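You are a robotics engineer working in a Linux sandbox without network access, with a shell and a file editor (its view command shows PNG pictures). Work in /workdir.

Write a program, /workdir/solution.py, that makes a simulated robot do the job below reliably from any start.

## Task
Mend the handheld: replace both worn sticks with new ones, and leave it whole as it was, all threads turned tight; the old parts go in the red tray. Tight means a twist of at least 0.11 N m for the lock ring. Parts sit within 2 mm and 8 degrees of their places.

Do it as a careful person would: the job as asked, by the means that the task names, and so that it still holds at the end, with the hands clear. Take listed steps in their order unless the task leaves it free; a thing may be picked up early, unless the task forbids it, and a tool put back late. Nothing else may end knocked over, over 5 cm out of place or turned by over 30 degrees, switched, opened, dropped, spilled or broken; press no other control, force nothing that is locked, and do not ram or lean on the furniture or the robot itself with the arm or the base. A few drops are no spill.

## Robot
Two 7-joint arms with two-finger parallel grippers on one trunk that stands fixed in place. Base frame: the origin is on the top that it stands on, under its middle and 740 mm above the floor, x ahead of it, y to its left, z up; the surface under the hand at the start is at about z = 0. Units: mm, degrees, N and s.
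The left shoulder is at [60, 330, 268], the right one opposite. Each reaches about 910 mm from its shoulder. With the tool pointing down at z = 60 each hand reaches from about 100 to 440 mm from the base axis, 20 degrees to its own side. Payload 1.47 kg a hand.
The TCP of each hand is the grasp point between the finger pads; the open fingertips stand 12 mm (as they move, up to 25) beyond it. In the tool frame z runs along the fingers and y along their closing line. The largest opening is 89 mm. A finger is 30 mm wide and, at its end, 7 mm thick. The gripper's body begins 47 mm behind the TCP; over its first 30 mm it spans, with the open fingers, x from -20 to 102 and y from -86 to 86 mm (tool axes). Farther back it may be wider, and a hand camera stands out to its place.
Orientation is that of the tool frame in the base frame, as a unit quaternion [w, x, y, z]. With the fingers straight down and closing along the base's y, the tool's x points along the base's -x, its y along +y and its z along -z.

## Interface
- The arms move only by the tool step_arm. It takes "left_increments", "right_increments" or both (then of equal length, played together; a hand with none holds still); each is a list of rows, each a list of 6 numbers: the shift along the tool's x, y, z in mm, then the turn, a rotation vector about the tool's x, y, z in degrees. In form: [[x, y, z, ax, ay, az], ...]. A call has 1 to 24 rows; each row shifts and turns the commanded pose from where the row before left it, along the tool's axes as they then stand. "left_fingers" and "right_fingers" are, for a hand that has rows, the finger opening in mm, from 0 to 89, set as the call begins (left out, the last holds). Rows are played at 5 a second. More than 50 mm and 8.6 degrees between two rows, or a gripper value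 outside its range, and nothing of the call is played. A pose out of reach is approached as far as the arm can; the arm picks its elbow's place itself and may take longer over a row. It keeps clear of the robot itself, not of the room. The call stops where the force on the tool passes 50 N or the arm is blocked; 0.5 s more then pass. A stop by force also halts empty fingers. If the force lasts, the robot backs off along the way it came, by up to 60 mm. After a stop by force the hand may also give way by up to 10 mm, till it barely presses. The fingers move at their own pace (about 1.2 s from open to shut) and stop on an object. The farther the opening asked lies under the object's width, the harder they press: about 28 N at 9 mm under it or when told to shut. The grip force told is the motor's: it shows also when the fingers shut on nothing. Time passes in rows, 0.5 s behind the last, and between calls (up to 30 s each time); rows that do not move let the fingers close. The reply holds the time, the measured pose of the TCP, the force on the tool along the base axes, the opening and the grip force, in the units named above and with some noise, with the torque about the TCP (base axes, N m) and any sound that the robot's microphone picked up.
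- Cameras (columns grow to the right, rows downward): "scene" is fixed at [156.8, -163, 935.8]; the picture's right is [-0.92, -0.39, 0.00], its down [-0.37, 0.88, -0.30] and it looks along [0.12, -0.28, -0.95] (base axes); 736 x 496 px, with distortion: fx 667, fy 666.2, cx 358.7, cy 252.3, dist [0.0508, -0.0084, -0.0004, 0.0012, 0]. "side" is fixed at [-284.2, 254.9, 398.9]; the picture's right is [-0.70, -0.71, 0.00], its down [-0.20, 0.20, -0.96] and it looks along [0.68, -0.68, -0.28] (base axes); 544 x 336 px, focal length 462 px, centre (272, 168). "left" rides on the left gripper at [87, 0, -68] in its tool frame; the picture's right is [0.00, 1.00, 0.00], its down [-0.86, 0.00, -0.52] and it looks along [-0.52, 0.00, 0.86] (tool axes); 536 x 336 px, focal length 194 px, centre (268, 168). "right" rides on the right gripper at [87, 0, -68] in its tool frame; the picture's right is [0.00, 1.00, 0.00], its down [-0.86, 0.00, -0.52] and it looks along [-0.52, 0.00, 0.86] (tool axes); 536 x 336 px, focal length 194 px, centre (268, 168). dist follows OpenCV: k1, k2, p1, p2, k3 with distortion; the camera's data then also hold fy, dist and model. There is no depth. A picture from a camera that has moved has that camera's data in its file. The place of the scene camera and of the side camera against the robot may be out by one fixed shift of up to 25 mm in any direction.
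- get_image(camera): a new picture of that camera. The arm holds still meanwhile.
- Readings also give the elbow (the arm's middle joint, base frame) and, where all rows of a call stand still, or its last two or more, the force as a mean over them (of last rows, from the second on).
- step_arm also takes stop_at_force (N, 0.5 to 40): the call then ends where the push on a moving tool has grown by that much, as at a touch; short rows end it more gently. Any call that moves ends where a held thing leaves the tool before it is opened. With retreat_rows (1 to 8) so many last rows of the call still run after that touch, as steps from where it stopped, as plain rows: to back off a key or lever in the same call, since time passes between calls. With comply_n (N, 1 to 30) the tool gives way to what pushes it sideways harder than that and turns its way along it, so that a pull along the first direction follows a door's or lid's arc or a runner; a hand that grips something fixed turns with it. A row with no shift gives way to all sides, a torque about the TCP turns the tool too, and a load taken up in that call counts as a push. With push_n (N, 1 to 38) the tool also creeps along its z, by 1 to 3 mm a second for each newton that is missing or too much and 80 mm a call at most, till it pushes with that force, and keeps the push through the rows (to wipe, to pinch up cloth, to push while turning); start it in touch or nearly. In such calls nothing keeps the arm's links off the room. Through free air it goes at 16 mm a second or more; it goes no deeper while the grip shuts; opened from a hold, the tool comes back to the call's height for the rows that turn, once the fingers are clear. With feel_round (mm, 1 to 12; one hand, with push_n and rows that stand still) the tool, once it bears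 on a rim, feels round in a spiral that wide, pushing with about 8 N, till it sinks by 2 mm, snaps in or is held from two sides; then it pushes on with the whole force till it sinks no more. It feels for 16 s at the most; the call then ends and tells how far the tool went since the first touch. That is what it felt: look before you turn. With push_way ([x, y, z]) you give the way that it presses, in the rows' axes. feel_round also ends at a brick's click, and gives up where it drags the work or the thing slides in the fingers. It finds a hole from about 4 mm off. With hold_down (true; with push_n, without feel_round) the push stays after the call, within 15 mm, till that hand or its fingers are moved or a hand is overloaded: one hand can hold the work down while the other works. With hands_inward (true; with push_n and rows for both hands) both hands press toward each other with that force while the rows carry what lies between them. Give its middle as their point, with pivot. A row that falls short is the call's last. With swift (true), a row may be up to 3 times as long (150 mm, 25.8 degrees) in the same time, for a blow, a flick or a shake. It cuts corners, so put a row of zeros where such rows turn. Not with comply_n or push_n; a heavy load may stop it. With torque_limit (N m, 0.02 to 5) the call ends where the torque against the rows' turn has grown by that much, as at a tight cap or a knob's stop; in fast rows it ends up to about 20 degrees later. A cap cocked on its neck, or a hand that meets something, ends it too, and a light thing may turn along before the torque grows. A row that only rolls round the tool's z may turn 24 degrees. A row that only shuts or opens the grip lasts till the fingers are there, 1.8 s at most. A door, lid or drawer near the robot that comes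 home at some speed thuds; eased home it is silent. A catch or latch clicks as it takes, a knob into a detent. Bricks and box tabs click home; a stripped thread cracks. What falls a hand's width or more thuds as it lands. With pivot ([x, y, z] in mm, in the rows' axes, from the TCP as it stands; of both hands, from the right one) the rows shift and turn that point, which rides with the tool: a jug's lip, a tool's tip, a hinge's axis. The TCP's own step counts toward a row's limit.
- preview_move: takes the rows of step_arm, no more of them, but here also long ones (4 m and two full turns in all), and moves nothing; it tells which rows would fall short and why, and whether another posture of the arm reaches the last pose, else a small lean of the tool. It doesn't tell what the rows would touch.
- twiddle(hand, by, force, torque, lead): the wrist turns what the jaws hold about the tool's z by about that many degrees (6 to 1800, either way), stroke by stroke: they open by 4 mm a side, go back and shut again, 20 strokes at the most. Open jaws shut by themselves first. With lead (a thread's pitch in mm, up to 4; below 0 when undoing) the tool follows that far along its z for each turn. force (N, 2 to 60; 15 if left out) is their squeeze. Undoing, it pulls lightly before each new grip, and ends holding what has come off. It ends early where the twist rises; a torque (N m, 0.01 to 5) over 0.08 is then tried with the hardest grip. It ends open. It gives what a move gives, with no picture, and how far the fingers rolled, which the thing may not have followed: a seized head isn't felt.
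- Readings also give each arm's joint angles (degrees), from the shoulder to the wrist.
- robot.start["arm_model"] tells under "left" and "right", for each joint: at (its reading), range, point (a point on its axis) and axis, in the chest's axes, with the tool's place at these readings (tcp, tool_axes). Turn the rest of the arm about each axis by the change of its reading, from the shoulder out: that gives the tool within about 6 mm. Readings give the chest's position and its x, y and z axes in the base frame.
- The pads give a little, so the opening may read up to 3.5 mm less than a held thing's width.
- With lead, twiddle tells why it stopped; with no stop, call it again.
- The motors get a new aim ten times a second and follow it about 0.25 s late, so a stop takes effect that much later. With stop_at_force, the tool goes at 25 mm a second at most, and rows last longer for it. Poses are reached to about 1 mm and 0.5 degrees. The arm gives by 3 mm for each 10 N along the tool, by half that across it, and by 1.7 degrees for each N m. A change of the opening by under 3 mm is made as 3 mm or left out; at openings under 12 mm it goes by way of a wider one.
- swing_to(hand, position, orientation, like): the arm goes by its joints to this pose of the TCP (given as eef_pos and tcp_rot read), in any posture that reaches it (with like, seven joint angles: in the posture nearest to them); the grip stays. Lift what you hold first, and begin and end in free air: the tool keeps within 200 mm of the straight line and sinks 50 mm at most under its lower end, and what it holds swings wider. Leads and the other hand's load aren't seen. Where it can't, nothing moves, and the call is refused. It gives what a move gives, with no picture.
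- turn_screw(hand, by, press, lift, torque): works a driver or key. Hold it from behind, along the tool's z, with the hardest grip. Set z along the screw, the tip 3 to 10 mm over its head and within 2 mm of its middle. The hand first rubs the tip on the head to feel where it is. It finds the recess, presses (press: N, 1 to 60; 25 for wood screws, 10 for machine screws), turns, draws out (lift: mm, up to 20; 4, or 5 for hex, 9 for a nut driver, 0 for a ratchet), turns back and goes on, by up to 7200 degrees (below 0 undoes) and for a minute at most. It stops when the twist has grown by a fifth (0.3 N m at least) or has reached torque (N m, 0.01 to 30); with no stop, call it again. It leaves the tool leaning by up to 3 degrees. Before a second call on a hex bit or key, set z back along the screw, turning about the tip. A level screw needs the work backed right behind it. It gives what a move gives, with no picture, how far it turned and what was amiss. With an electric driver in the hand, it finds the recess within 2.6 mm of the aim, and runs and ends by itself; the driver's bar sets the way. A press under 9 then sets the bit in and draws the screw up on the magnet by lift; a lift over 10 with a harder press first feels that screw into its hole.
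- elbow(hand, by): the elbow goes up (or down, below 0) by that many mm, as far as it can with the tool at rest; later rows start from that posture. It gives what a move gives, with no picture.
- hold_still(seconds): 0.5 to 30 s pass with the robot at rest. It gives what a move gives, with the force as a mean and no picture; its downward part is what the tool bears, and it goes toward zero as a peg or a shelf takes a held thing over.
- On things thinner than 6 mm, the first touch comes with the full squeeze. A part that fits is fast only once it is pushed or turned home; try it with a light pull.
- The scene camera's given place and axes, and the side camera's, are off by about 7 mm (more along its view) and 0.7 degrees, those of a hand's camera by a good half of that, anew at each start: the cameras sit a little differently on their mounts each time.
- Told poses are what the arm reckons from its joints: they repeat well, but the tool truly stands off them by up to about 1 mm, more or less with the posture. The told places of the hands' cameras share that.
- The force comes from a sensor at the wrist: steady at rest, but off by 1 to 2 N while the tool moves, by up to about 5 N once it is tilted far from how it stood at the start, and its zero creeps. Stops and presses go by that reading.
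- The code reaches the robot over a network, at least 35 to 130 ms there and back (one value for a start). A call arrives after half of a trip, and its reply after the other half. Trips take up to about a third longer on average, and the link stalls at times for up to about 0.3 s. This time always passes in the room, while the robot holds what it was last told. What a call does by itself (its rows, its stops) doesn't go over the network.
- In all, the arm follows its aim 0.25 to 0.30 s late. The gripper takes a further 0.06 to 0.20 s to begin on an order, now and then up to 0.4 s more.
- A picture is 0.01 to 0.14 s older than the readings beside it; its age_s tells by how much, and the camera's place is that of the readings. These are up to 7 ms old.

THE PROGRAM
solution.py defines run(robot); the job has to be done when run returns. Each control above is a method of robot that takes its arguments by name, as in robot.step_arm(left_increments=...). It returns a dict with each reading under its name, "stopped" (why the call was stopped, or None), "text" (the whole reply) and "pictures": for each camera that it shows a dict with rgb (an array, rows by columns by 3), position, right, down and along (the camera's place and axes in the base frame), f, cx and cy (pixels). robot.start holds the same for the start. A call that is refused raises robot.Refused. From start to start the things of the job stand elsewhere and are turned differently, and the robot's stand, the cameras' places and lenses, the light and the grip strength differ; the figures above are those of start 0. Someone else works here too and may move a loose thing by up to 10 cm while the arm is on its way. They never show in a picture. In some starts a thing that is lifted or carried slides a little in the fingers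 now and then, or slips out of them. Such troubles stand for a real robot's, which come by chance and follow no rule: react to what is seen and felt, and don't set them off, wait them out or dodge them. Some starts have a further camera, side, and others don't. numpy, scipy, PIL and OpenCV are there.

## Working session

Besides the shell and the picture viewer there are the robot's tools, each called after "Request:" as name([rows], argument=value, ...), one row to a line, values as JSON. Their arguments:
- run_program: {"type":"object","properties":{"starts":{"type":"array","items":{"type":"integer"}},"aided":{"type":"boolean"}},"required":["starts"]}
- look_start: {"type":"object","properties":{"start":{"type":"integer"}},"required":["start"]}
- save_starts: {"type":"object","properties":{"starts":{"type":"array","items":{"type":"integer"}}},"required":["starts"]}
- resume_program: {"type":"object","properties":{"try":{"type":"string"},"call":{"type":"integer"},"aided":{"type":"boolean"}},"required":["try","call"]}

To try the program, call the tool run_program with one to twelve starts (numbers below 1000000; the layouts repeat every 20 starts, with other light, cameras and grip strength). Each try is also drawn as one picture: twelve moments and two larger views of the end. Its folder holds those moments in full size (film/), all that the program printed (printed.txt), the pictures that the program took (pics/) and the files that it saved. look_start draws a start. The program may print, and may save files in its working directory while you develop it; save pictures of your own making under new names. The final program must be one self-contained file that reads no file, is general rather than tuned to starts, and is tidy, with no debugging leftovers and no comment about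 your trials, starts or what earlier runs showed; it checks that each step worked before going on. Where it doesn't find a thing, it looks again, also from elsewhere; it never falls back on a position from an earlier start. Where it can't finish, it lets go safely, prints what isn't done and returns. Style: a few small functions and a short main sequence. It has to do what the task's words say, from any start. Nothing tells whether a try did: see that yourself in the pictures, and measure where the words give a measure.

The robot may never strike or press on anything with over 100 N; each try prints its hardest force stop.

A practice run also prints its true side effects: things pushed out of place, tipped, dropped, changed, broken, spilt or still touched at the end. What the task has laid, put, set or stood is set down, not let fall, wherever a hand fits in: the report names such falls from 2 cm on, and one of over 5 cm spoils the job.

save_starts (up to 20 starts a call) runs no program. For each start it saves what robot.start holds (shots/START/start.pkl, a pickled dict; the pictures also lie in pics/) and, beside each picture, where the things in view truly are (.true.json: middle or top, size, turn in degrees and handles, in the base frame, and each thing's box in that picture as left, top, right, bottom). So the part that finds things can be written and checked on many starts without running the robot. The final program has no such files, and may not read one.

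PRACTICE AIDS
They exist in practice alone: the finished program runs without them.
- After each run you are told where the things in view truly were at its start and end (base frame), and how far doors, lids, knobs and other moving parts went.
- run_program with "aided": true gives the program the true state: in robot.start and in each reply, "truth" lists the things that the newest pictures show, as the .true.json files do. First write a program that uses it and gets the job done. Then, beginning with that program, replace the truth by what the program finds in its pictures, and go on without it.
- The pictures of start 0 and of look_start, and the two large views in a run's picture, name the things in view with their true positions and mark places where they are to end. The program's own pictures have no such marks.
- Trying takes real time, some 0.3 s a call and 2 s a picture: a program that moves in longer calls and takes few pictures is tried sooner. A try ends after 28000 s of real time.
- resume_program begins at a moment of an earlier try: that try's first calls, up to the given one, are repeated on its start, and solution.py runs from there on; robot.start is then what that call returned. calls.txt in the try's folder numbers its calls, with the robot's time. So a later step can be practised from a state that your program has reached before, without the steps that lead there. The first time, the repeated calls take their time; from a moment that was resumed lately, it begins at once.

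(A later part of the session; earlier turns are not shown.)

Request:
run_program(starts=[391,363,378])

```text
start 391: the program ran to its end; ended at 537 s after 348 calls; force stops 0; side effects: none; picture: runs/054_start391/film.png
truly, at the start (base frame, mm): new stick middle [295.0, -164.0, 22.0], turned -86.0 degrees; new stick middle [299.0, -218.0, 22.0], turned -86.0 degrees; lock ring middle [192.0, -221.0, 33.0], turned -90.0 degrees; lock ring middle [192.0, -389.0, 33.0], turned -90.0 degrees; worn stick middle [190.0, -221.0, 32.0], turned -90.0 degrees; worn stick middle [190.0, -389.0, 32.0], turned -90.0 degrees; red tray top [301.0, -410.0, 4.0], turned -90.0 degrees; leaflet middle [464.0, -340.0, 133.0], turned -88.0 degrees; drift logger middle [388.0, 52.0, 33.0], turned -90.0 degrees; wiring chart middle [536.0, 135.0, 133.0], turned -90.0 degrees; blue plug middle [270.0, -55.0, 6.0], turned -180.0 degrees; red plug middle [227.0, -55.0, 6.0], turned -180.0 degrees; green tray middle [299.0, -191.0, 6.0], turned -86.0 degrees; yellow plug middle [184.0, -55.0, 6.0], turned -180.0 degrees; stick jig middle [388.0, 218.0, 45.0], turned -90.0 degrees; green plug middle [141.0, -55.0, 6.0], turned -180.0 degrees
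truly, at the end (base frame, mm): new stick middle [191.0, -222.0, 32.0], turned -91.0 degrees; new stick middle [189.0, -389.0, 32.0], turned -91.0 degrees; lock ring middle [193.0, -221.0, 33.0], turned -35.0 degrees; lock ring middle [191.0, -389.0, 33.0], turned -55.0 degrees; worn stick middle [298.0, -436.0, 22.0], turned -163.0 degrees; worn stick middle [299.0, -387.0, 22.0], turned -99.0 degrees; red tray top [301.0, -410.0, 4.0], turned -90.0 degrees; handheld middle [180.0, -305.0, 20.0], turned -90.0 degrees; red tray middle [301.0, -410.0, 9.0], turned -90.0 degrees; green tray middle [301.0, -193.0, 6.0], turned -87.0 degrees; leaflet middle [464.0, -340.0, 133.0], turned -88.0 degrees; stick jig middle [388.0, 218.0, 45.0], turned -90.0 degrees; yellow plug middle [184.0, -55.0, 6.0], turned -180.0 degrees; wiring chart middle [536.0, 135.0, 133.0], turned -90.0 degrees; red plug middle [227.0, -55.0, 6.0], turned -180.0 degrees; green plug middle [141.0, -55.0, 6.0], turned -180.0 degrees
Both sticks are replaced and both lock rings are tight.

start 363: the program ran to its end; ended at 499 s after 336 calls; force stops 0; side effects: none; picture: runs/054_start363/film.png
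truly, at the start (base frame, mm): new stick middle [439.0, -237.0, 22.0], turned -96.0 degrees; new stick middle [434.0, -291.0, 22.0], turned -96.0 degrees; lock ring middle [292.0, -221.0, 33.0], turned -90.0 degrees; lock ring middle [292.0, -389.0, 33.0], turned -90.0 degrees; worn stick middle [290.0, -221.0, 32.0], turned -90.0 degrees; worn stick middle [290.0, -389.0, 32.0], turned -90.0 degrees; red tray top [418.0, -424.0, 4.0], turned 87.0 degrees; red tray middle [418.0, -424.0, 9.0], turned 87.0 degrees; leaflet middle [619.0, -331.0, 133.0], turned -89.0 degrees; drift logger middle [488.0, 52.0, 33.0], turned -90.0 degrees; wiring chart middle [636.0, 135.0, 133.0], turned -90.0 degrees; blue plug middle [370.0, -54.0, 6.0], turned -180.0 degrees; green tray middle [438.0, -264.0, 6.0], turned -96.0 degrees; red plug middle [327.0, -54.0, 6.0], turned -180.0 degrees; handheld middle [280.0, -305.0, 20.0], turned -90.0 degrees; stick jig middle [488.0, 218.0, 45.0], turned -90.0 degrees
truly, at the end (base frame, mm): new stick middle [291.0, -221.0, 32.0], turned -89.0 degrees; new stick middle [290.0, -388.0, 32.0], turned -90.0 degrees; lock ring middle [292.0, -220.0, 33.0], turned -66.0 degrees; lock ring middle [292.0, -388.0, 33.0], turned -56.0 degrees; worn stick middle [414.0, -449.0, 22.0], turned -145.0 degrees; worn stick middle [417.0, -400.0, 22.0], turned -105.0 degrees; red tray top [418.0, -424.0, 4.0], turned 87.0 degrees; handheld middle [280.0, -304.0, 20.0], turned -90.0 degrees; red tray middle [418.0, -424.0, 9.0], turned 87.0 degrees; green tray middle [438.0, -264.0, 6.0], turned -96.0 degrees; leaflet middle [619.0, -331.0, 133.0], turned -89.0 degrees; stick jig middle [488.0, 218.0, 45.0], turned -90.0 degrees; yellow plug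 middle [284.0, -54.0, 6.0], turned -180.0 degrees; red plug middle [327.0, -54.0, 6.0], turned -180.0 degrees; green plug middle [241.0, -54.0, 6.0], turned -180.0 degrees; blue plug middle [370.0, -54.0, 6.0], turned -180.0 degrees
Both sticks are replaced and both lock rings are tight.

start 378: the program ran to its end; ended at 494 s after 331 calls; force stops 0; side effects: none; picture: runs/054_start378/film.png
truly, at the start (base frame, mm): new stick middle [360.0, -189.0, 22.0], turned -99.0 degrees; new stick middle [352.0, -242.0, 22.0], turned -99.0 degrees; lock ring middle [242.0, -171.0, 33.0], turned -90.0 degrees; lock ring middle [242.0, -339.0, 33.0], turned -90.0 degrees; worn stick middle [240.0, -171.0, 32.0], turned -90.0 degrees; worn stick middle [240.0, -339.0, 32.0], turned -90.0 degrees; red tray top [354.0, -377.0, 4.0], turned 81.0 degrees; blue plug middle [320.0, -5.0, 6.0], turned -180.0 degrees; drift logger middle [438.0, 102.0, 33.0], turned -90.0 degrees; red plug middle [277.0, -5.0, 6.0], turned -180.0 degrees; leaflet middle [523.0, -255.0, 133.0], turned -91.0 degrees; yellow plug middle [234.0, -5.0, 6.0], turned -180.0 degrees; green tray middle [358.0, -216.0, 6.0], turned -99.0 degrees; green plug middle [191.0, -5.0, 6.0], turned -180.0 degrees; red tray middle [354.0, -377.0, 9.0], turned 81.0 degrees; wiring chart middle [586.0, 185.0, 133.0], turned -90.0 degrees
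truly, at the end (base frame, mm): new stick middle [240.0, -172.0, 32.0], turned -89.0 degrees; new stick middle [239.0, -339.0, 32.0], turned -90.0 degrees; lock ring middle [243.0, -172.0, 33.0], turned -31.0 degrees; lock ring middle [241.0, -340.0, 33.0], turned -63.0 degrees; worn stick middle [345.0, -403.0, 22.0], turned -155.0 degrees; worn stick middle [355.0, -354.0, 22.0], turned -111.0 degrees; red tray top [354.0, -377.0, 4.0], turned 81.0 degrees; handheld middle [230.0, -255.0, 20.0], turned -90.0 degrees; red tray middle [354.0, -377.0, 9.0], turned 81.0 degrees; green tray middle [358.0, -216.0, 6.0], turned -99.0 degrees; leaflet middle [523.0, -255.0, 133.0], turned -91.0 degrees; stick jig middle [438.0, 268.0, 45.0], turned -90.0 degrees; yellow plug middle [234.0, -5.0, 6.0], turned -180.0 degrees; red plug middle [277.0, -5.0, 6.0], turned -180.0 degrees; blue plug middle [320.0, -5.0, 6.0], turned -180.0 degrees; wiring chart middle [586.0, 185.0, 133.0], turned -90.0 degrees
Both sticks are replaced and both lock rings are tight.
```

```bash
cd /workdir; cp dev/main.py dev/main_v9.py; cat > dev/exp16.py <<'E'

_places = places_in_tray
def places_in_tray(hand, tray):
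    return _places(hand, tray)[::-1]
def fit_new_stick(*a): pass
def fit_ring(*a): pass
E
cat dev/main.py dev/wrap.py dev/exp16.py > solution.py
```

```text
(no output)
```

Request:
run_program(starts=[391,364], aided=true)

```text
start 391: the program ran to its end; ended at 239 s after 149 calls; force stops 0; side effects: none; picture: runs/055_start391/film.png
truly, at the start (base frame, mm): new stick middle [295.0, -164.0, 22.0], turned -86.0 degrees; new stick middle [299.0, -218.0, 22.0], turned -86.0 degrees; lock ring middle [192.0, -221.0, 33.0], turned -90.0 degrees; lock ring middle [192.0, -389.0, 33.0], turned -90.0 degrees; worn stick middle [190.0, -221.0, 32.0], turned -90.0 degrees; worn stick middle [190.0, -389.0, 32.0], turned -90.0 degrees; red tray top [301.0, -410.0, 4.0], turned -90.0 degrees; leaflet middle [464.0, -340.0, 133.0], turned -88.0 degrees; drift logger middle [388.0, 52.0, 33.0], turned -90.0 degrees; wiring chart middle [536.0, 135.0, 133.0], turned -90.0 degrees; blue plug middle [270.0, -55.0, 6.0], turned -180.0 degrees; red plug middle [227.0, -55.0, 6.0], turned -180.0 degrees; green tray middle [299.0, -191.0, 6.0], turned -86.0 degrees; yellow plug middle [184.0, -55.0, 6.0], turned -180.0 degrees; stick jig middle [388.0, 218.0, 45.0], turned -90.0 degrees; green plug middle [141.0, -55.0, 6.0], turned -180.0 degrees
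truly, at the end (base frame, mm): new stick middle [298.0, -166.0, 22.0], turned -87.0 degrees; new stick middle [301.0, -220.0, 22.0], turned -87.0 degrees; lock ring middle [169.0, -132.0, 6.0], turned -80.0 degrees; lock ring middle [228.0, -120.0, 6.0], turned -24.0 degrees; worn stick middle [298.0, -384.0, 22.0], turned -163.0 degrees; worn stick middle [298.0, -437.0, 22.0], turned -99.0 degrees; red tray top [301.0, -410.0, 4.0], turned -90.0 degrees; handheld middle [180.0, -305.0, 20.0], turned -90.0 degrees; green tray middle [301.0, -193.0, 6.0], turned -87.0 degrees; leaflet middle [464.0, -340.0, 133.0], turned -88.0 degrees; red tray middle [301.0, -410.0, 9.0], turned -90.0 degrees; blue plug middle [270.0, -55.0, 6.0], turned -180.0 degrees; red plug middle [227.0, -55.0, 6.0], turned -180.0 degrees; yellow plug middle [184.0, -55.0, 6.0], turned -180.0 degrees; green plug middle [141.0, -55.0, 6.0], turned -180.0 degrees; stick jig middle [388.0, 218.0, 45.0], turned -90.0 degrees
Both sticks are replaced and both lock rings are tight.

start 364: the program ran to its end; ended at 235 s after 148 calls; force stops 0; side effects: none; picture: runs/055_start364/film.png
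truly, at the start (base frame, mm): new stick middle [369.0, -115.0, 22.0], turned -68.0 degrees; new stick middle [389.0, -165.0, 22.0], turned -68.0 degrees; lock ring middle [242.0, -121.0, 33.0], turned -90.0 degrees; lock ring middle [242.0, -289.0, 33.0], turned -90.0 degrees; worn stick middle [240.0, -121.0, 32.0], turned -90.0 degrees; worn stick middle [240.0, -289.0, 32.0], turned -90.0 degrees; red tray top [365.0, -293.0, 4.0], turned 26.0 degrees; red tray middle [365.0, -293.0, 9.0], turned 26.0 degrees; handheld middle [230.0, -205.0, 20.0], turned -90.0 degrees; blue plug middle [320.0, 46.0, 6.0], turned -180.0 degrees; green tray middle [381.0, -140.0, 6.0], turned -68.0 degrees; red plug middle [277.0, 46.0, 6.0], turned -180.0 degrees; drift logger middle [438.0, 152.0, 33.0], turned -90.0 degrees; leaflet middle [564.0, -250.0, 133.0], turned -90.0 degrees; yellow plug middle [234.0, 46.0, 6.0], turned -180.0 degrees; green plug middle [191.0, 46.0, 6.0], turned -180.0 degrees
truly, at the end (base frame, mm): new stick middle [369.0, -115.0, 22.0], turned -68.0 degrees; new stick middle [389.0, -165.0, 22.0], turned -68.0 degrees; lock ring middle [220.0, -31.0, 6.0], turned -91.0 degrees; lock ring middle [285.0, -31.0, 6.0], turned -61.0 degrees; worn stick middle [384.0, -284.0, 22.0], turned -148.0 degrees; worn stick middle [340.0, -306.0, 22.0], turned -111.0 degrees; red tray top [365.0, -293.0, 4.0], turned 26.0 degrees; handheld middle [230.0, -205.0, 20.0], turned -90.0 degrees; green tray middle [381.0, -140.0, 6.0], turned -68.0 degrees; red tray middle [365.0, -293.0, 9.0], turned 26.0 degrees; leaflet middle [564.0, -250.0, 133.0], turned -90.0 degrees; blue plug middle [320.0, 46.0, 6.0], turned -180.0 degrees; red plug middle [277.0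, 46.0, 6.0], turned -180.0 degrees; yellow plug middle [234.0, 46.0, 6.0], turned -180.0 degrees; green plug middle [191.0, 46.0, 6.0], turned -180.0 degrees; stick jig middle [438.0, 318.0, 45.0], turned -90.0 degrees
Both sticks are replaced and both lock rings are tight.
```

```bash
cd /workdir; grep -A4 "places_in_tray" runs/055*/log.txt | cut -c1-200; cat dev/main.py dev/wrap.py > solution.py
```

```text
runs/055_start364/log.txt: 190.8 #020 .places_in_tray  -> [array([ 341.7, -305.5]), array([ 386.7, -283.7])] | p=[ 324.1 -293.5   95.6] yaw=-143 w=17.6 fz=0.3 tq=0.0 | worn[-2.1  0.5 69. ]y-147t0
runs/055_start364/log.txt- 197.2 #020 ..touch  -> 48.5 | p=[ 386.5 -283.9   48.5] yaw=-143 w=17.6 fz=0.7 tq=-0.01 | worn[-2.5 -0.1 22. ]y-147t0
runs/055_start364/log.txt- 199.5 #020 .set_down  -> None | p=[ 386.1 -284.1   95.4] yaw=-143 w=35.2 fz=-0.2 tq=-0.01 | worn[-2.1  0.1 22. ]y-148t0
runs/055_start364/log.txt- 202.1 #021 .find_tray  -> (array([ 364.6, -292. ]), 26.003341674804688, True, 8622) | p=[ 312.2 -184.   199.9] yaw=-175 w=56.3 fz=0.2 tq=0.0 | 
runs/055_start364/log.txt- 202.1 #021 bin_worn_stick  -> None | p=[ 312.2 -184.   199.9] yaw=-175 w=56.3 fz=0.2 tq=0.0 | 
--
runs/055_start364/log.txt: 217.9 #025 .places_in_tray  -> [array([ 342.3, -304.7]), array([ 387.3, -282.9])] | p=[ 324.8 -292.9   95.4] yaw=-143 w=17.6 fz=-0.3 tq=0.0 | worn[-1.8 -1.1 69. ]y-111t0
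runs/055_start364/log.txt- 221.2 #025 ..touch  -> 85.3 | p=[ 386.9 -282.5   85.3] yaw=-143 w=17.6 fz=0.8 tq=0.0 | worn[-2.9 -1.5 22. ]y-148t0 worn[-1.9 -1.5 59. ]y-110t0
runs/055_start364/log.txt- 228.0 #025 ..touch  -> 48.9 | p=[ 342.5 -304.5   48.9] yaw=-143 w=17.6 fz=0.8 tq=-0.01 | worn[-2.5 -0.5 22. ]y-110t0
runs/055_start364/log.txt- 230.5 #025 .set_down  -> None | p=[ 341.9 -304.9   95.2] yaw=-143 w=35.2 fz=-0.2 tq=-0.01 | worn[-1.9 -1.1 22. ]y-111t0
runs/055_start364/log.txt- 233.1 #026 .find_tray  -> (array([ 365.1, -292.3]), 25.70995330810547, True, 7740) | p=[ 312.9 -184.4  200.1] yaw=-175 w=56.3 fz=-0.3 tq=-0.01 | 
--
runs/055_start391/log.txt: 193.3 #020 .places_in_tray  -> [array([ 299.9, -435.7]), array([ 299.9, -385.7])] | p=[ 259.7 -410.1   96.8] yaw=-168 w=17.6 fz=-0.6 tq=0.0 | worn[-1.7  1.1 71. ]y-163t0
runs/055_start391/log.txt- 199.5 #020 ..touch  -> 48.4 | p=[ 299.9 -385.1   48.4] yaw=-168 w=17.6 fz=1.0 tq=0.01 | worn[-1.9  1.1 22. ]y-163t0
runs/055_start391/log.txt- 201.8 #020 .set_down  -> None | p=[ 299.9 -385.4   95.8] yaw=-168 w=35.6 fz=-0.2 tq=0.0 | worn[-1.9  1.4 22. ]y-163t0
runs/055_start391/log.txt- 204.3 #021 .find_tray  -> (array([ 299.9, -410.2]), 90.0, True, 8493) | p=[ 261.9 -284.6  199.5] yaw=-175 w=56.5 fz=0.1 tq=0.0 | 
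runs/055_start391/log.txt- 204.3 #021 bin_worn_stick  -> None | p=[ 261.9 -284.6  199.5] yaw=-175 w=56.5 fz=0.1 tq=0.0 | 
--
runs/055_start391/log.txt: 222.2 #025 .places_in_tray  -> [array([ 299.9, -436.2]), array([ 299.9, -386.2])] | p=[ 260.4 -411.2   95.6] yaw=-169 w=17.6 fz=0.3 tq=0.01 | worn[-1.4 -0.8 70. ]y-100t1
runs/055_start391/log.txt- 225.3 #025 ..touch  -> 84.7 | p=[ 300.1 -386.8   84.7] yaw=-169 w=17.6 fz=1.0 tq=0.01 | worn[-2.1  2.8 22. ]y-163t0 worn[-1.1 -0.2 59. ]y-100t0
runs/055_start391/log.txt- 232.1 #025 ..touch  -> 48.2 | p=[ 299.4 -436.4   48.2] yaw=-169 w=17.6 fz=0.8 tq=0.01 | worn[-1.4 -0.6 22. ]y-100t0
runs/055_start391/log.txt- 234.6 #025 .set_down  -> None | p=[ 299.2 -435.8   94.8] yaw=-169 w=35.6 fz=0.1 tq=0.01 | worn[-1.2 -1.2 22. ]y-99t0
runs/055_start391/log.txt- 237.3 #026 .find_tray  -> (array([ 299.9, -410.2]), 90.0, True, 7555) | p=[ 261.2 -284.4  200. ] yaw=-175 w=55.4 fz=-0.1 tq=0.0 | 
```

```bash
cd /workdir; cp dev/main.py solution.py; cmp solution.py dev/main_v9.py
```

```text
(no output)
```

Request:
run_program(starts=[400,401,402,403,404,405,406,407,408,409,410,411])

```text
start 400: the program ran to its end; ended at 504 s after 332 calls; force stops 0; side effects: none; picture: runs/056_start400/film.png
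truly, at the start (base frame, mm): new stick middle [344.0, -170.0, 22.0], turned -70.0 degrees; new stick middle [363.0, -220.0, 22.0], turned -70.0 degrees; lock ring middle [242.0, -221.0, 33.0], turned -90.0 degrees; lock ring middle [242.0, -389.0, 33.0], turned -90.0 degrees; worn stick middle [240.0, -221.0, 32.0], turned -90.0 degrees; worn stick middle [240.0, -389.0, 32.0], turned -90.0 degrees; red tray top [378.0, -414.0, 4.0], turned -91.0 degrees; drift logger middle [438.0, 52.0, 33.0], turned -90.0 degrees; wiring chart middle [586.0, 135.0, 133.0], turned -90.0 degrees; red tray middle [378.0, -414.0, 9.0], turned -91.0 degrees; handheld middle [230.0, -305.0, 20.0], turned -90.0 degrees; leaflet middle [568.0, -347.0, 133.0], turned -88.0 degrees; blue plug middle [320.0, -54.0, 6.0], turned -180.0 degrees; red plug middle [277.0, -54.0, 6.0], turned -180.0 degrees; green tray middle [355.0, -194.0, 6.0], turned -70.0 degrees; stick jig middle [438.0, 218.0, 45.0], turned -90.0 degrees
truly, at the end (base frame, mm): new stick middle [239.0, -389.0, 32.0], turned -90.0 degrees; new stick middle [240.0, -221.0, 32.0], turned -90.0 degrees; lock ring middle [243.0, -221.0, 33.0], turned -60.0 degrees; lock ring middle [241.0, -389.0, 33.0], turned -61.0 degrees; worn stick middle [375.0, -440.0, 22.0], turned -151.0 degrees; worn stick middle [376.0, -391.0, 22.0], turned -103.0 degrees; red tray top [378.0, -414.0, 4.0], turned -91.0 degrees; handheld middle [230.0, -305.0, 20.0], turned -90.0 degrees; red tray middle [378.0, -414.0, 9.0], turned -91.0 degrees; green tray middle [357.0, -196.0, 6.0], turned -69.0 degrees; leaflet middle [568.0, -347.0, 133.0], turned -88.0 degrees; stick jig middle [438.0, 218.0, 45.0], turned -90.0 degrees; yellow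 plug middle [234.0, -54.0, 6.0], turned -180.0 degrees; red plug middle [277.0, -54.0, 6.0], turned -180.0 degrees; green plug middle [191.0, -54.0, 6.0], turned -180.0 degrees; blue plug middle [320.0, -54.0, 6.0], turned -180.0 degrees
Both sticks are replaced and both lock rings are tight.

start 401: the program ran to its end; ended at 527 s after 334 calls; force stops 0; side effects: none; picture: runs/056_start401/film.png
truly, at the start (base frame, mm): new stick middle [347.0, -33.0, 22.0], turned -90.0 degrees; new stick middle [346.0, -87.0, 22.0], turned -90.0 degrees; lock ring middle [242.0, -121.0, 33.0], turned -90.0 degrees; lock ring middle [242.0, -289.0, 33.0], turned -90.0 degrees; worn stick middle [240.0, -121.0, 32.0], turned -90.0 degrees; worn stick middle [240.0, -289.0, 32.0], turned -90.0 degrees; red tray top [388.0, -269.0, 4.0], turned -80.0 degrees; red tray middle [388.0, -269.0, 9.0], turned -80.0 degrees; handheld middle [230.0, -205.0, 20.0], turned -90.0 degrees; leaflet middle [550.0, -244.0, 133.0], turned -90.0 degrees; drift logger middle [438.0, 152.0, 33.0], turned -90.0 degrees; green tray middle [348.0, -60.0, 6.0], turned -90.0 degrees; blue plug middle [320.0, 46.0, 6.0], turned -180.0 degrees; wiring chart middle [586.0, 235.0, 133.0], turned -90.0 degrees; red plug middle [277.0, 46.0, 6.0], turned -180.0 degrees; yellow plug middle [234.0, 46.0, 6.0], turned -180.0 degrees
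truly, at the end (base frame, mm): new stick middle [241.0, -121.0, 32.0], turned -91.0 degrees; new stick middle [239.0, -290.0, 32.0], turned -90.0 degrees; lock ring middle [243.0, -121.0, 33.0], turned -36.0 degrees; lock ring middle [241.0, -289.0, 33.0], turned -61.0 degrees; worn stick middle [388.0, -296.0, 22.0], turned -143.0 degrees; worn stick middle [381.0, -248.0, 22.0], turned -107.0 degrees; red tray top [388.0, -269.0, 4.0], turned -80.0 degrees; handheld middle [230.0, -205.0, 20.0], turned -90.0 degrees; red tray middle [388.0, -269.0, 9.0], turned -80.0 degrees; green tray middle [349.0, -60.0, 6.0], turned -90.0 degrees; leaflet middle [550.0, -244.0, 133.0], turned -90.0 degrees; stick jig middle [438.0, 318.0, 45.0], turned -90.0 degrees; drift logger middle [438.0, 152.0, 33.0], turned -90.0 degrees; wiring chart middle [586.0, 235.0, 133.0], turned -90.0 degrees; yellow plug middle [234.0, 46.0, 6.0], turned -180.0 degrees; red plug middle [277.0, 46.0, 6.0], turned -180.0 degrees
Both sticks are replaced and both lock rings are tight.

start 402: the program ran to its end; ended at 499 s after 334 calls; force stops 0; side effects: none; picture: runs/056_start402/film.png
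truly, at the start (base frame, mm): new stick middle [352.0, -82.0, 22.0], turned -71.0 degrees; new stick middle [369.0, -133.0, 22.0], turned -71.0 degrees; lock ring middle [242.0, -121.0, 33.0], turned -90.0 degrees; lock ring middle [242.0, -289.0, 33.0], turned -90.0 degrees; worn stick middle [240.0, -121.0, 32.0], turned -90.0 degrees; worn stick middle [240.0, -289.0, 32.0], turned -90.0 degrees; red tray top [394.0, -251.0, 4.0], turned 149.0 degrees; red tray middle [394.0, -251.0, 9.0], turned 149.0 degrees; handheld middle [230.0, -205.0, 20.0], turned -90.0 degrees; leaflet middle [584.0, -235.0, 133.0], turned -90.0 degrees; green tray middle [362.0, -107.0, 6.0], turned -71.0 degrees; drift logger middle [438.0, 152.0, 33.0], turned -90.0 degrees; blue plug middle [320.0, 46.0, 6.0], turned -180.0 degrees; red plug middle [277.0, 46.0, 6.0], turned -180.0 degrees; wiring chart middle [586.0, 235.0, 133.0], turned -90.0 degrees; yellow plug middle [234.0, 46.0, 6.0], turned -180.0 degrees
truly, at the end (base frame, mm): new stick middle [240.0, -121.0, 32.0], turned -89.0 degrees; new stick middle [239.0, -289.0, 32.0], turned -90.0 degrees; lock ring middle [243.0, -121.0, 33.0], turned -35.0 degrees; lock ring middle [241.0, -289.0, 33.0], turned -60.0 degrees; worn stick middle [414.0, -265.0, 22.0], turned -141.0 degrees; worn stick middle [371.0, -241.0, 22.0], turned -105.0 degrees; red tray top [394.0, -251.0, 4.0], turned 149.0 degrees; handheld middle [230.0, -205.0, 20.0], turned -90.0 degrees; red tray middle [394.0, -251.0, 9.0], turned 149.0 degrees; green tray middle [362.0, -107.0, 6.0], turned -71.0 degrees; stick jig middle [438.0, 318.0, 45.0], turned -90.0 degrees; leaflet middle [584.0, -235.0, 133.0], turned -90.0 degrees; drift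 logger middle [438.0, 152.0, 33.0], turned -90.0 degrees; yellow plug middle [234.0, 46.0, 6.0], turned -180.0 degrees; red plug middle [277.0, 46.0, 6.0], turned -180.0 degrees; wiring chart middle [586.0, 235.0, 133.0], turned -90.0 degrees
Both sticks are replaced and both lock rings are tight.

start 403: the program ran to its end; ended at 514 s after 329 calls; force stops 0; side effects: none; picture: runs/056_start403/film.png
truly, at the start (base frame, mm): new stick middle [439.0, -237.0, 22.0], turned -96.0 degrees; new stick middle [434.0, -291.0, 22.0], turned -96.0 degrees; lock ring middle [292.0, -221.0, 33.0], turned -90.0 degrees; lock ring middle [292.0, -389.0, 33.0], turned -90.0 degrees; worn stick middle [290.0, -221.0, 32.0], turned -90.0 degrees; worn stick middle [290.0, -389.0, 32.0], turned -90.0 degrees; red tray top [418.0, -424.0, 4.0], turned 87.0 degrees; handheld middle [280.0, -305.0, 20.0], turned -90.0 degrees; red tray middle [418.0, -424.0, 9.0], turned 87.0 degrees; blue plug middle [370.0, -55.0, 6.0], turned -180.0 degrees; red plug middle [327.0, -55.0, 6.0], turned -180.0 degrees; green tray middle [438.0, -264.0, 6.0], turned -96.0 degrees; drift logger middle [488.0, 52.0, 33.0], turned -90.0 degrees; yellow plug middle [284.0, -55.0, 6.0], turned -180.0 degrees; green plug middle [241.0, -55.0, 6.0], turned -180.0 degrees; leaflet middle [619.0, -332.0, 133.0], turned -89.0 degrees
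truly, at the end (base frame, mm): new stick middle [290.0, -221.0, 32.0], turned -91.0 degrees; new stick middle [289.0, -389.0, 32.0], turned -90.0 degrees; lock ring middle [293.0, -221.0, 33.0], turned -66.0 degrees; lock ring middle [291.0, -389.0, 33.0], turned -62.0 degrees; worn stick middle [416.0, -450.0, 22.0], turned -145.0 degrees; worn stick middle [418.0, -401.0, 22.0], turned -106.0 degrees; red tray top [418.0, -424.0, 4.0], turned 87.0 degrees; handheld middle [280.0, -305.0, 20.0], turned -90.0 degrees; red tray middle [418.0, -424.0, 9.0], turned 87.0 degrees; green tray middle [438.0, -264.0, 6.0], turned -96.0 degrees; leaflet middle [619.0, -332.0, 133.0], turned -89.0 degrees; stick jig middle [488.0, 218.0, 45.0], turned -90.0 degrees; yellow plug middle [284.0, -55.0, 6.0], turned -180.0 degrees; red plug middle [327.0, -55.0, 6.0], turned -180.0 degrees; green plug middle [241.0, -55.0, 6.0], turned -180.0 degrees; blue plug middle [370.0, -55.0, 6.0], turned -180.0 degrees
Both sticks are replaced and both lock rings are tight.

start 404: the program ran to its end; ended at 522 s after 348 calls; force stops 0; side effects: none; picture: runs/056_start404/film.png
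truly, at the start (base frame, mm): new stick middle [369.0, -115.0, 22.0], turned -68.0 degrees; new stick middle [389.0, -165.0, 22.0], turned -68.0 degrees; lock ring middle [242.0, -121.0, 33.0], turned -90.0 degrees; lock ring middle [242.0, -289.0, 33.0], turned -90.0 degrees; worn stick middle [240.0, -121.0, 32.0], turned -90.0 degrees; worn stick middle [240.0, -289.0, 32.0], turned -90.0 degrees; red tray top [365.0, -293.0, 4.0], turned 26.0 degrees; red tray middle [365.0, -293.0, 9.0], turned 26.0 degrees; handheld middle [230.0, -205.0, 20.0], turned -90.0 degrees; blue plug middle [320.0, 46.0, 6.0], turned -180.0 degrees; green tray middle [381.0, -140.0, 6.0], turned -68.0 degrees; drift logger middle [438.0, 152.0, 33.0], turned -90.0 degrees; red plug middle [277.0, 46.0, 6.0], turned -180.0 degrees; yellow plug middle [234.0, 46.0, 6.0], turned -180.0 degrees; leaflet middle [564.0, -250.0, 133.0], turned -90.0 degrees; green plug middle [191.0, 46.0, 6.0], turned -180.0 degrees
truly, at the end (base frame, mm): new stick middle [241.0, -121.0, 32.0], turned -90.0 degrees; new stick middle [240.0, -289.0, 32.0], turned -91.0 degrees; lock ring middle [243.0, -121.0, 33.0], turned -40.0 degrees; lock ring middle [242.0, -289.0, 33.0], turned -56.0 degrees; worn stick middle [339.0, -305.0, 22.0], turned -147.0 degrees; worn stick middle [384.0, -285.0, 22.0], turned -111.0 degrees; red tray top [365.0, -293.0, 4.0], turned 26.0 degrees; handheld middle [230.0, -205.0, 20.0], turned -90.0 degrees; red tray middle [365.0, -293.0, 9.0], turned 26.0 degrees; green tray middle [381.0, -140.0, 6.0], turned -68.0 degrees; leaflet middle [564.0, -250.0, 133.0], turned -90.0 degrees; stick jig middle [438.0, 318.0, 45.0], turned -90.0 degrees; drift logger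 middle [438.0, 152.0, 33.0], turned -90.0 degrees; wiring chart middle [586.0, 235.0, 133.0], turned -90.0 degrees; yellow plug middle [234.0, 46.0, 6.0], turned -180.0 degrees; red plug middle [277.0, 46.0, 6.0], turned -180.0 degrees
Both sticks are replaced and both lock rings are tight.

start 405: the program ran to its end; ended at 515 s after 336 calls; force stops 0; side effects: none; picture: runs/056_start405/film.png
truly, at the start (base frame, mm): new stick middle [393.0, -100.0, 22.0], turned -81.0 degrees; new stick middle [401.0, -153.0, 22.0], turned -81.0 degrees; lock ring middle [292.0, -171.0, 33.0], turned -90.0 degrees; lock ring middle [292.0, -339.0, 33.0], turned -90.0 degrees; worn stick middle [290.0, -171.0, 32.0], turned -90.0 degrees; worn stick middle [290.0, -339.0, 32.0], turned -90.0 degrees; red tray top [416.0, -356.0, 4.0], turned -92.0 degrees; blue plug middle [370.0, -5.0, 6.0], turned -180.0 degrees; red plug middle [327.0, -5.0, 6.0], turned -180.0 degrees; green tray middle [399.0, -126.0, 6.0], turned -81.0 degrees; yellow plug middle [284.0, -5.0, 6.0], turned -180.0 degrees; drift logger middle [488.0, 102.0, 33.0], turned -90.0 degrees; green plug middle [241.0, -5.0, 6.0], turned -180.0 degrees; red tray middle [416.0, -356.0, 9.0], turned -92.0 degrees; leaflet middle [587.0, -290.0, 133.0], turned -95.0 degrees; handheld middle [280.0, -255.0, 20.0], turned -90.0 degrees
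truly, at the end (base frame, mm): new stick middle [291.0, -171.0, 32.0], turned -89.0 degrees; new stick middle [289.0, -339.0, 32.0], turned -90.0 degrees; lock ring middle [293.0, -171.0, 33.0], turned -57.0 degrees; lock ring middle [291.0, -339.0, 33.0], turned -63.0 degrees; worn stick middle [412.0, -382.0, 22.0], turned -143.0 degrees; worn stick middle [414.0, -334.0, 22.0], turned -107.0 degrees; red tray top [416.0, -356.0, 4.0], turned -92.0 degrees; handheld middle [280.0, -255.0, 20.0], turned -90.0 degrees; red tray middle [416.0, -356.0, 9.0], turned -92.0 degrees; green tray middle [401.0, -127.0, 6.0], turned -82.0 degrees; leaflet middle [587.0, -290.0, 133.0], turned -95.0 degrees; stick jig middle [488.0, 268.0, 45.0], turned -90.0 degrees; yellow plug middle [284.0, -5.0, 6.0], turned -180.0 degrees; red plug middle [327.0, -5.0, 6.0], turned -180.0 degrees; green plug middle [241.0, -5.0, 6.0], turned -180.0 degrees; blue plug middle [370.0, -5.0, 6.0], turned -180.0 degrees
Both sticks are replaced and both lock rings are tight.

start 406: the program ran to its end; ended at 506 s after 336 calls; force stops 0; side effects: none; picture: runs/056_start406/film.png
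truly, at the start (base frame, mm): new stick middle [430.0, -103.0, 22.0], turned -80.0 degrees; new stick middle [439.0, -156.0, 22.0], turned -80.0 degrees; lock ring middle [292.0, -121.0, 33.0], turned -90.0 degrees; lock ring middle [292.0, -289.0, 33.0], turned -90.0 degrees; worn stick middle [290.0, -121.0, 32.0], turned -90.0 degrees; worn stick middle [290.0, -289.0, 32.0], turned -90.0 degrees; red tray top [411.0, -324.0, 4.0], turned 104.0 degrees; red tray middle [411.0, -324.0, 9.0], turned 104.0 degrees; green tray middle [436.0, -129.0, 6.0], turned -80.0 degrees; blue plug middle [370.0, 46.0, 6.0], turned -180.0 degrees; red plug middle [327.0, 46.0, 6.0], turned -180.0 degrees; yellow plug middle [284.0, 46.0, 6.0], turned -180.0 degrees; leaflet middle [606.0, -251.0, 133.0], turned -90.0 degrees; handheld middle [280.0, -205.0, 20.0], turned -90.0 degrees; green plug middle [241.0, 46.0, 6.0], turned -180.0 degrees; drift logger middle [488.0, 152.0, 33.0], turned -90.0 degrees
truly, at the end (base frame, mm): new stick middle [290.0, -288.0, 32.0], turned -89.0 degrees; new stick middle [291.0, -120.0, 32.0], turned -92.0 degrees; lock ring middle [293.0, -120.0, 33.0], turned -60.0 degrees; lock ring middle [291.0, -288.0, 33.0], turned -57.0 degrees; worn stick middle [414.0, -348.0, 22.0], turned -146.0 degrees; worn stick middle [403.0, -302.0, 22.0], turned -114.0 degrees; red tray top [411.0, -324.0, 4.0], turned 104.0 degrees; handheld middle [280.0, -204.0, 20.0], turned -90.0 degrees; red tray middle [411.0, -324.0, 9.0], turned 104.0 degrees; green tray middle [436.0, -129.0, 6.0], turned -80.0 degrees; leaflet middle [606.0, -251.0, 133.0], turned -90.0 degrees; stick jig middle [488.0, 318.0, 45.0], turned -90.0 degrees; yellow plug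 middle [284.0, 46.0, 6.0], turned -180.0 degrees; red plug middle [327.0, 46.0, 6.0], turned -180.0 degrees; green plug middle [241.0, 46.0, 6.0], turned -180.0 degrees; blue plug middle [370.0, 46.0, 6.0], turned -180.0 degrees
Both sticks are replaced and both lock rings are tight.

start 407: the program ran to its end; ended at 511 s after 345 calls; force stops 0; side effects: none; picture: runs/056_start407/film.png
truly, at the start (base frame, mm): new stick middle [403.0, -170.0, 22.0], turned -72.0 degrees; new stick middle [419.0, -222.0, 22.0], turned -72.0 degrees; lock ring middle [292.0, -221.0, 33.0], turned -90.0 degrees; lock ring middle [292.0, -389.0, 33.0], turned -90.0 degrees; worn stick middle [290.0, -221.0, 32.0], turned -90.0 degrees; worn stick middle [290.0, -389.0, 32.0], turned -90.0 degrees; red tray top [408.0, -363.0, 4.0], turned -100.0 degrees; blue plug middle [370.0, -55.0, 6.0], turned -180.0 degrees; red plug middle [327.0, -55.0, 6.0], turned -180.0 degrees; drift logger middle [488.0, 52.0, 33.0], turned -90.0 degrees; yellow plug middle [284.0, -55.0, 6.0], turned -180.0 degrees; green plug middle [241.0, -55.0, 6.0], turned -180.0 degrees; green tray middle [413.0, -195.0, 6.0], turned -72.0 degrees; handheld middle [280.0, -305.0, 20.0], turned -90.0 degrees; red tray middle [408.0, -363.0, 9.0], turned -100.0 degrees; wiring chart middle [636.0, 135.0, 133.0], turned -90.0 degrees
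truly, at the end (base frame, mm): new stick middle [290.0, -221.0, 32.0], turned -90.0 degrees; new stick middle [290.0, -388.0, 32.0], turned -90.0 degrees; lock ring middle [293.0, -221.0, 33.0], turned -66.0 degrees; lock ring middle [291.0, -389.0, 33.0], turned -58.0 degrees; worn stick middle [399.0, -390.0, 22.0], turned -136.0 degrees; worn stick middle [409.0, -341.0, 22.0], turned -96.0 degrees; red tray top [408.0, -363.0, 4.0], turned -100.0 degrees; handheld middle [280.0, -305.0, 20.0], turned -90.0 degrees; red tray middle [408.0, -363.0, 9.0], turned -100.0 degrees; green tray middle [413.0, -195.0, 6.0], turned -72.0 degrees; leaflet middle [604.0, -357.0, 133.0], turned -91.0 degrees; stick jig middle [488.0, 218.0, 45.0], turned -90.0 degrees; yellow plug middle [284.0, -55.0, 6.0], turned -180.0 degrees; red plug middle [327.0, -55.0, 6.0], turned -180.0 degrees; green plug middle [241.0, -55.0, 6.0], turned -180.0 degrees; blue plug middle [370.0, -55.0, 6.0], turned -180.0 degrees
Both sticks are replaced and both lock rings are tight.

start 408: the program ran to its end; ended at 488 s after 336 calls; force stops 0; side effects: none; picture: runs/056_start408/film.png
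truly, at the start (base frame, mm): new stick middle [435.0, -102.0, 22.0], turned -109.0 degrees; new stick middle [417.0, -152.0, 22.0], turned -109.0 degrees; lock ring middle [292.0, -121.0, 33.0], turned -90.0 degrees; lock ring middle [292.0, -289.0, 33.0], turned -90.0 degrees; worn stick middle [290.0, -121.0, 32.0], turned -90.0 degrees; worn stick middle [290.0, -289.0, 32.0], turned -90.0 degrees; red tray top [412.0, -325.0, 4.0], turned -170.0 degrees; red tray middle [412.0, -325.0, 9.0], turned -170.0 degrees; green tray middle [428.0, -128.0, 6.0], turned -109.0 degrees; blue plug middle [370.0, 46.0, 6.0], turned -180.0 degrees; red plug middle [327.0, 46.0, 6.0], turned -180.0 degrees; handheld middle [280.0, -205.0, 20.0], turned -90.0 degrees; yellow plug middle [284.0, 46.0, 6.0], turned -180.0 degrees; leaflet middle [611.0, -264.0, 133.0], turned -89.0 degrees; green plug middle [241.0, 46.0, 6.0], turned -180.0 degrees; drift logger middle [488.0, 152.0, 33.0], turned -90.0 degrees
truly, at the end (base frame, mm): new stick middle [290.0, -121.0, 32.0], turned -91.0 degrees; new stick middle [290.0, -289.0, 32.0], turned -91.0 degrees; lock ring middle [293.0, -121.0, 33.0], turned -60.0 degrees; lock ring middle [291.0, -289.0, 33.0], turned -59.0 degrees; worn stick middle [384.0, -331.0, 22.0], turned -146.0 degrees; worn stick middle [433.0, -324.0, 22.0], turned -115.0 degrees; red tray top [412.0, -326.0, 4.0], turned -170.0 degrees; handheld middle [280.0, -205.0, 20.0], turned -90.0 degrees; red tray middle [412.0, -326.0, 9.0], turned -170.0 degrees; green tray middle [428.0, -128.0, 6.0], turned -109.0 degrees; leaflet middle [611.0, -264.0, 133.0], turned -89.0 degrees; stick jig middle [488.0, 318.0, 45.0], turned -90.0 degrees; yellow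 plug middle [284.0, 46.0, 6.0], turned -180.0 degrees; red plug middle [327.0, 46.0, 6.0], turned -180.0 degrees; green plug middle [241.0, 46.0, 6.0], turned -180.0 degrees; blue plug middle [370.0, 46.0, 6.0], turned -180.0 degrees
Both sticks are replaced and both lock rings are tight.

start 409: the program ran to its end; ended at 521 s after 336 calls; force stops 0; side effects: none; picture: runs/056_start409/film.png
truly, at the start (base frame, mm): new stick middle [394.0, -142.0, 22.0], turned -90.0 degrees; new stick middle [394.0, -196.0, 22.0], turned -90.0 degrees; lock ring middle [292.0, -171.0, 33.0], turned -90.0 degrees; lock ring middle [292.0, -339.0, 33.0], turned -90.0 degrees; worn stick middle [290.0, -171.0, 32.0], turned -90.0 degrees; worn stick middle [290.0, -339.0, 32.0], turned -90.0 degrees; red tray top [407.0, -310.0, 4.0], turned -90.0 degrees; blue plug middle [370.0, -4.0, 6.0], turned -180.0 degrees; red plug middle [327.0, -4.0, 6.0], turned -180.0 degrees; green tray middle [396.0, -169.0, 6.0], turned -90.0 degrees; yellow plug middle [284.0, -4.0, 6.0], turned -180.0 degrees; drift logger middle [488.0, 102.0, 33.0], turned -90.0 degrees; green plug middle [241.0, -4.0, 6.0], turned -180.0 degrees; red tray middle [407.0, -310.0, 9.0], turned -90.0 degrees; leaflet middle [583.0, -265.0, 133.0], turned -96.0 degrees; handheld middle [280.0, -255.0, 20.0], turned -90.0 degrees
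truly, at the end (base frame, mm): new stick middle [290.0, -339.0, 32.0], turned -90.0 degrees; new stick middle [290.0, -171.0, 32.0], turned -90.0 degrees; lock ring middle [293.0, -171.0, 33.0], turned -57.0 degrees; lock ring middle [292.0, -339.0, 33.0], turned -63.0 degrees; worn stick middle [405.0, -336.0, 22.0], turned -134.0 degrees; worn stick middle [404.0, -287.0, 22.0], turned -99.0 degrees; red tray top [407.0, -310.0, 4.0], turned -90.0 degrees; handheld middle [280.0, -255.0, 20.0], turned -90.0 degrees; red tray middle [407.0, -310.0, 9.0], turned -90.0 degrees; green tray middle [397.0, -171.0, 6.0], turned -90.0 degrees; leaflet middle [583.0, -265.0, 133.0], turned -96.0 degrees; stick jig middle [488.0, 268.0, 45.0], turned -90.0 degrees; yellow plug middle [284.0, -4.0, 6.0], turned -180.0 degrees; red plug middle [327.0, -4.0, 6.0], turned -180.0 degrees; green plug middle [241.0, -4.0, 6.0], turned -180.0 degrees; blue plug middle [370.0, -4.0, 6.0], turned -180.0 degrees
Both sticks are replaced and both lock rings are tight.

start 410: the program ran to its end; ended at 507 s after 337 calls; force stops 0; side effects: none; picture: runs/056_start410/film.png
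truly, at the start (base frame, mm): new stick middle [383.0, -161.0, 22.0], turned -90.0 degrees; new stick middle [383.0, -215.0, 22.0], turned -90.0 degrees; lock ring middle [242.0, -221.0, 33.0], turned -90.0 degrees; lock ring middle [242.0, -389.0, 33.0], turned -90.0 degrees; worn stick middle [240.0, -221.0, 32.0], turned -90.0 degrees; worn stick middle [240.0, -389.0, 32.0], turned -90.0 degrees; red tray top [384.0, -391.0, 4.0], turned 31.0 degrees; red tray middle [384.0, -391.0, 9.0], turned 31.0 degrees; leaflet middle [581.0, -369.0, 133.0], turned -90.0 degrees; drift logger middle [438.0, 52.0, 33.0], turned -90.0 degrees; handheld middle [230.0, -305.0, 20.0], turned -90.0 degrees; blue plug middle [320.0, -54.0, 6.0], turned -180.0 degrees; red plug middle [277.0, -54.0, 6.0], turned -180.0 degrees; green tray middle [385.0, -188.0, 6.0], turned -90.0 degrees; yellow plug middle [234.0, -54.0, 6.0], turned -180.0 degrees; wiring chart middle [586.0, 135.0, 133.0], turned -90.0 degrees
truly, at the end (base frame, mm): new stick middle [241.0, -221.0, 32.0], turned -89.0 degrees; new stick middle [240.0, -389.0, 32.0], turned -91.0 degrees; lock ring middle [243.0, -221.0, 33.0], turned -61.0 degrees; lock ring middle [241.0, -389.0, 33.0], turned -48.0 degrees; worn stick middle [362.0, -404.0, 22.0], turned -147.0 degrees; worn stick middle [402.0, -380.0, 22.0], turned -105.0 degrees; red tray top [384.0, -391.0, 4.0], turned 31.0 degrees; handheld middle [230.0, -305.0, 20.0], turned -90.0 degrees; red tray middle [384.0, -391.0, 9.0], turned 31.0 degrees; green tray middle [385.0, -188.0, 6.0], turned -90.0 degrees; leaflet middle [581.0, -369.0, 133.0], turned -90.0 degrees; stick jig middle [438.0, 218.0, 45.0], turned -90.0 degrees; yellow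 plug middle [234.0, -54.0, 6.0], turned -180.0 degrees; red plug middle [277.0, -54.0, 6.0], turned -180.0 degrees; green plug middle [191.0, -54.0, 6.0], turned -180.0 degrees; blue plug middle [320.0, -54.0, 6.0], turned -180.0 degrees
Both sticks are replaced and both lock rings are tight.

start 411: the program ran to its end; ended at 495 s after 331 calls; force stops 0; side effects: none; picture: runs/056_start411/film.png
truly, at the start (base frame, mm): new stick middle [295.0, -164.0, 22.0], turned -86.0 degrees; new stick middle [299.0, -218.0, 22.0], turned -86.0 degrees; lock ring middle [192.0, -221.0, 33.0], turned -90.0 degrees; lock ring middle [192.0, -389.0, 33.0], turned -90.0 degrees; worn stick middle [190.0, -221.0, 32.0], turned -90.0 degrees; worn stick middle [190.0, -389.0, 32.0], turned -90.0 degrees; red tray top [301.0, -410.0, 4.0], turned -90.0 degrees; leaflet middle [464.0, -340.0, 133.0], turned -88.0 degrees; drift logger middle [388.0, 52.0, 33.0], turned -90.0 degrees; wiring chart middle [536.0, 135.0, 133.0], turned -90.0 degrees; blue plug middle [270.0, -55.0, 6.0], turned -180.0 degrees; red plug middle [227.0, -55.0, 6.0], turned -180.0 degrees; green tray middle [299.0, -191.0, 6.0], turned -86.0 degrees; stick jig middle [388.0, 218.0, 45.0], turned -90.0 degrees; red tray middle [301.0, -410.0, 9.0], turned -90.0 degrees; handheld middle [180.0, -305.0, 20.0], turned -90.0 degrees
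truly, at the end (base frame, mm): new stick middle [190.0, -389.0, 32.0], turned -91.0 degrees; new stick middle [191.0, -221.0, 32.0], turned -90.0 degrees; lock ring middle [193.0, -221.0, 33.0], turned -53.0 degrees; lock ring middle [191.0, -389.0, 33.0], turned -52.0 degrees; worn stick middle [298.0, -437.0, 22.0], turned -164.0 degrees; worn stick middle [299.0, -386.0, 22.0], turned -100.0 degrees; red tray top [301.0, -410.0, 4.0], turned -90.0 degrees; handheld middle [180.0, -305.0, 20.0], turned -90.0 degrees; red tray middle [301.0, -410.0, 9.0], turned -90.0 degrees; green tray middle [302.0, -194.0, 6.0], turned -87.0 degrees; leaflet middle [464.0, -340.0, 133.0], turned -88.0 degrees; stick jig middle [388.0, 218.0, 45.0], turned -90.0 degrees; wiring chart middle [536.0, 135.0, 133.0], turned -90.0 degrees; green plug middle [141.0, -55.0, 6.0], turned -180.0 degrees; blue plug middle [270.0, -55.0, 6.0], turned -180.0 degrees; drift logger middle [388.0, 52.0, 33.0], turned -90.0 degrees
Both sticks are replaced and both lock rings are tight.
```

```bash
cd /workdir && cmp solution.py dev/main.py && echo same && wc -l solution.py && ls runs | tail -15 && grep -n "open(\|pickle\|imwrite\|\.save(" solution.py
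```

```text
same
802 solution.py
054_start391
055_start364
055_start391
056_start400
056_start401
056_start402
056_start403
056_start404
056_start405
056_start406
056_start407
056_start408
056_start409
056_start410
056_start411
```

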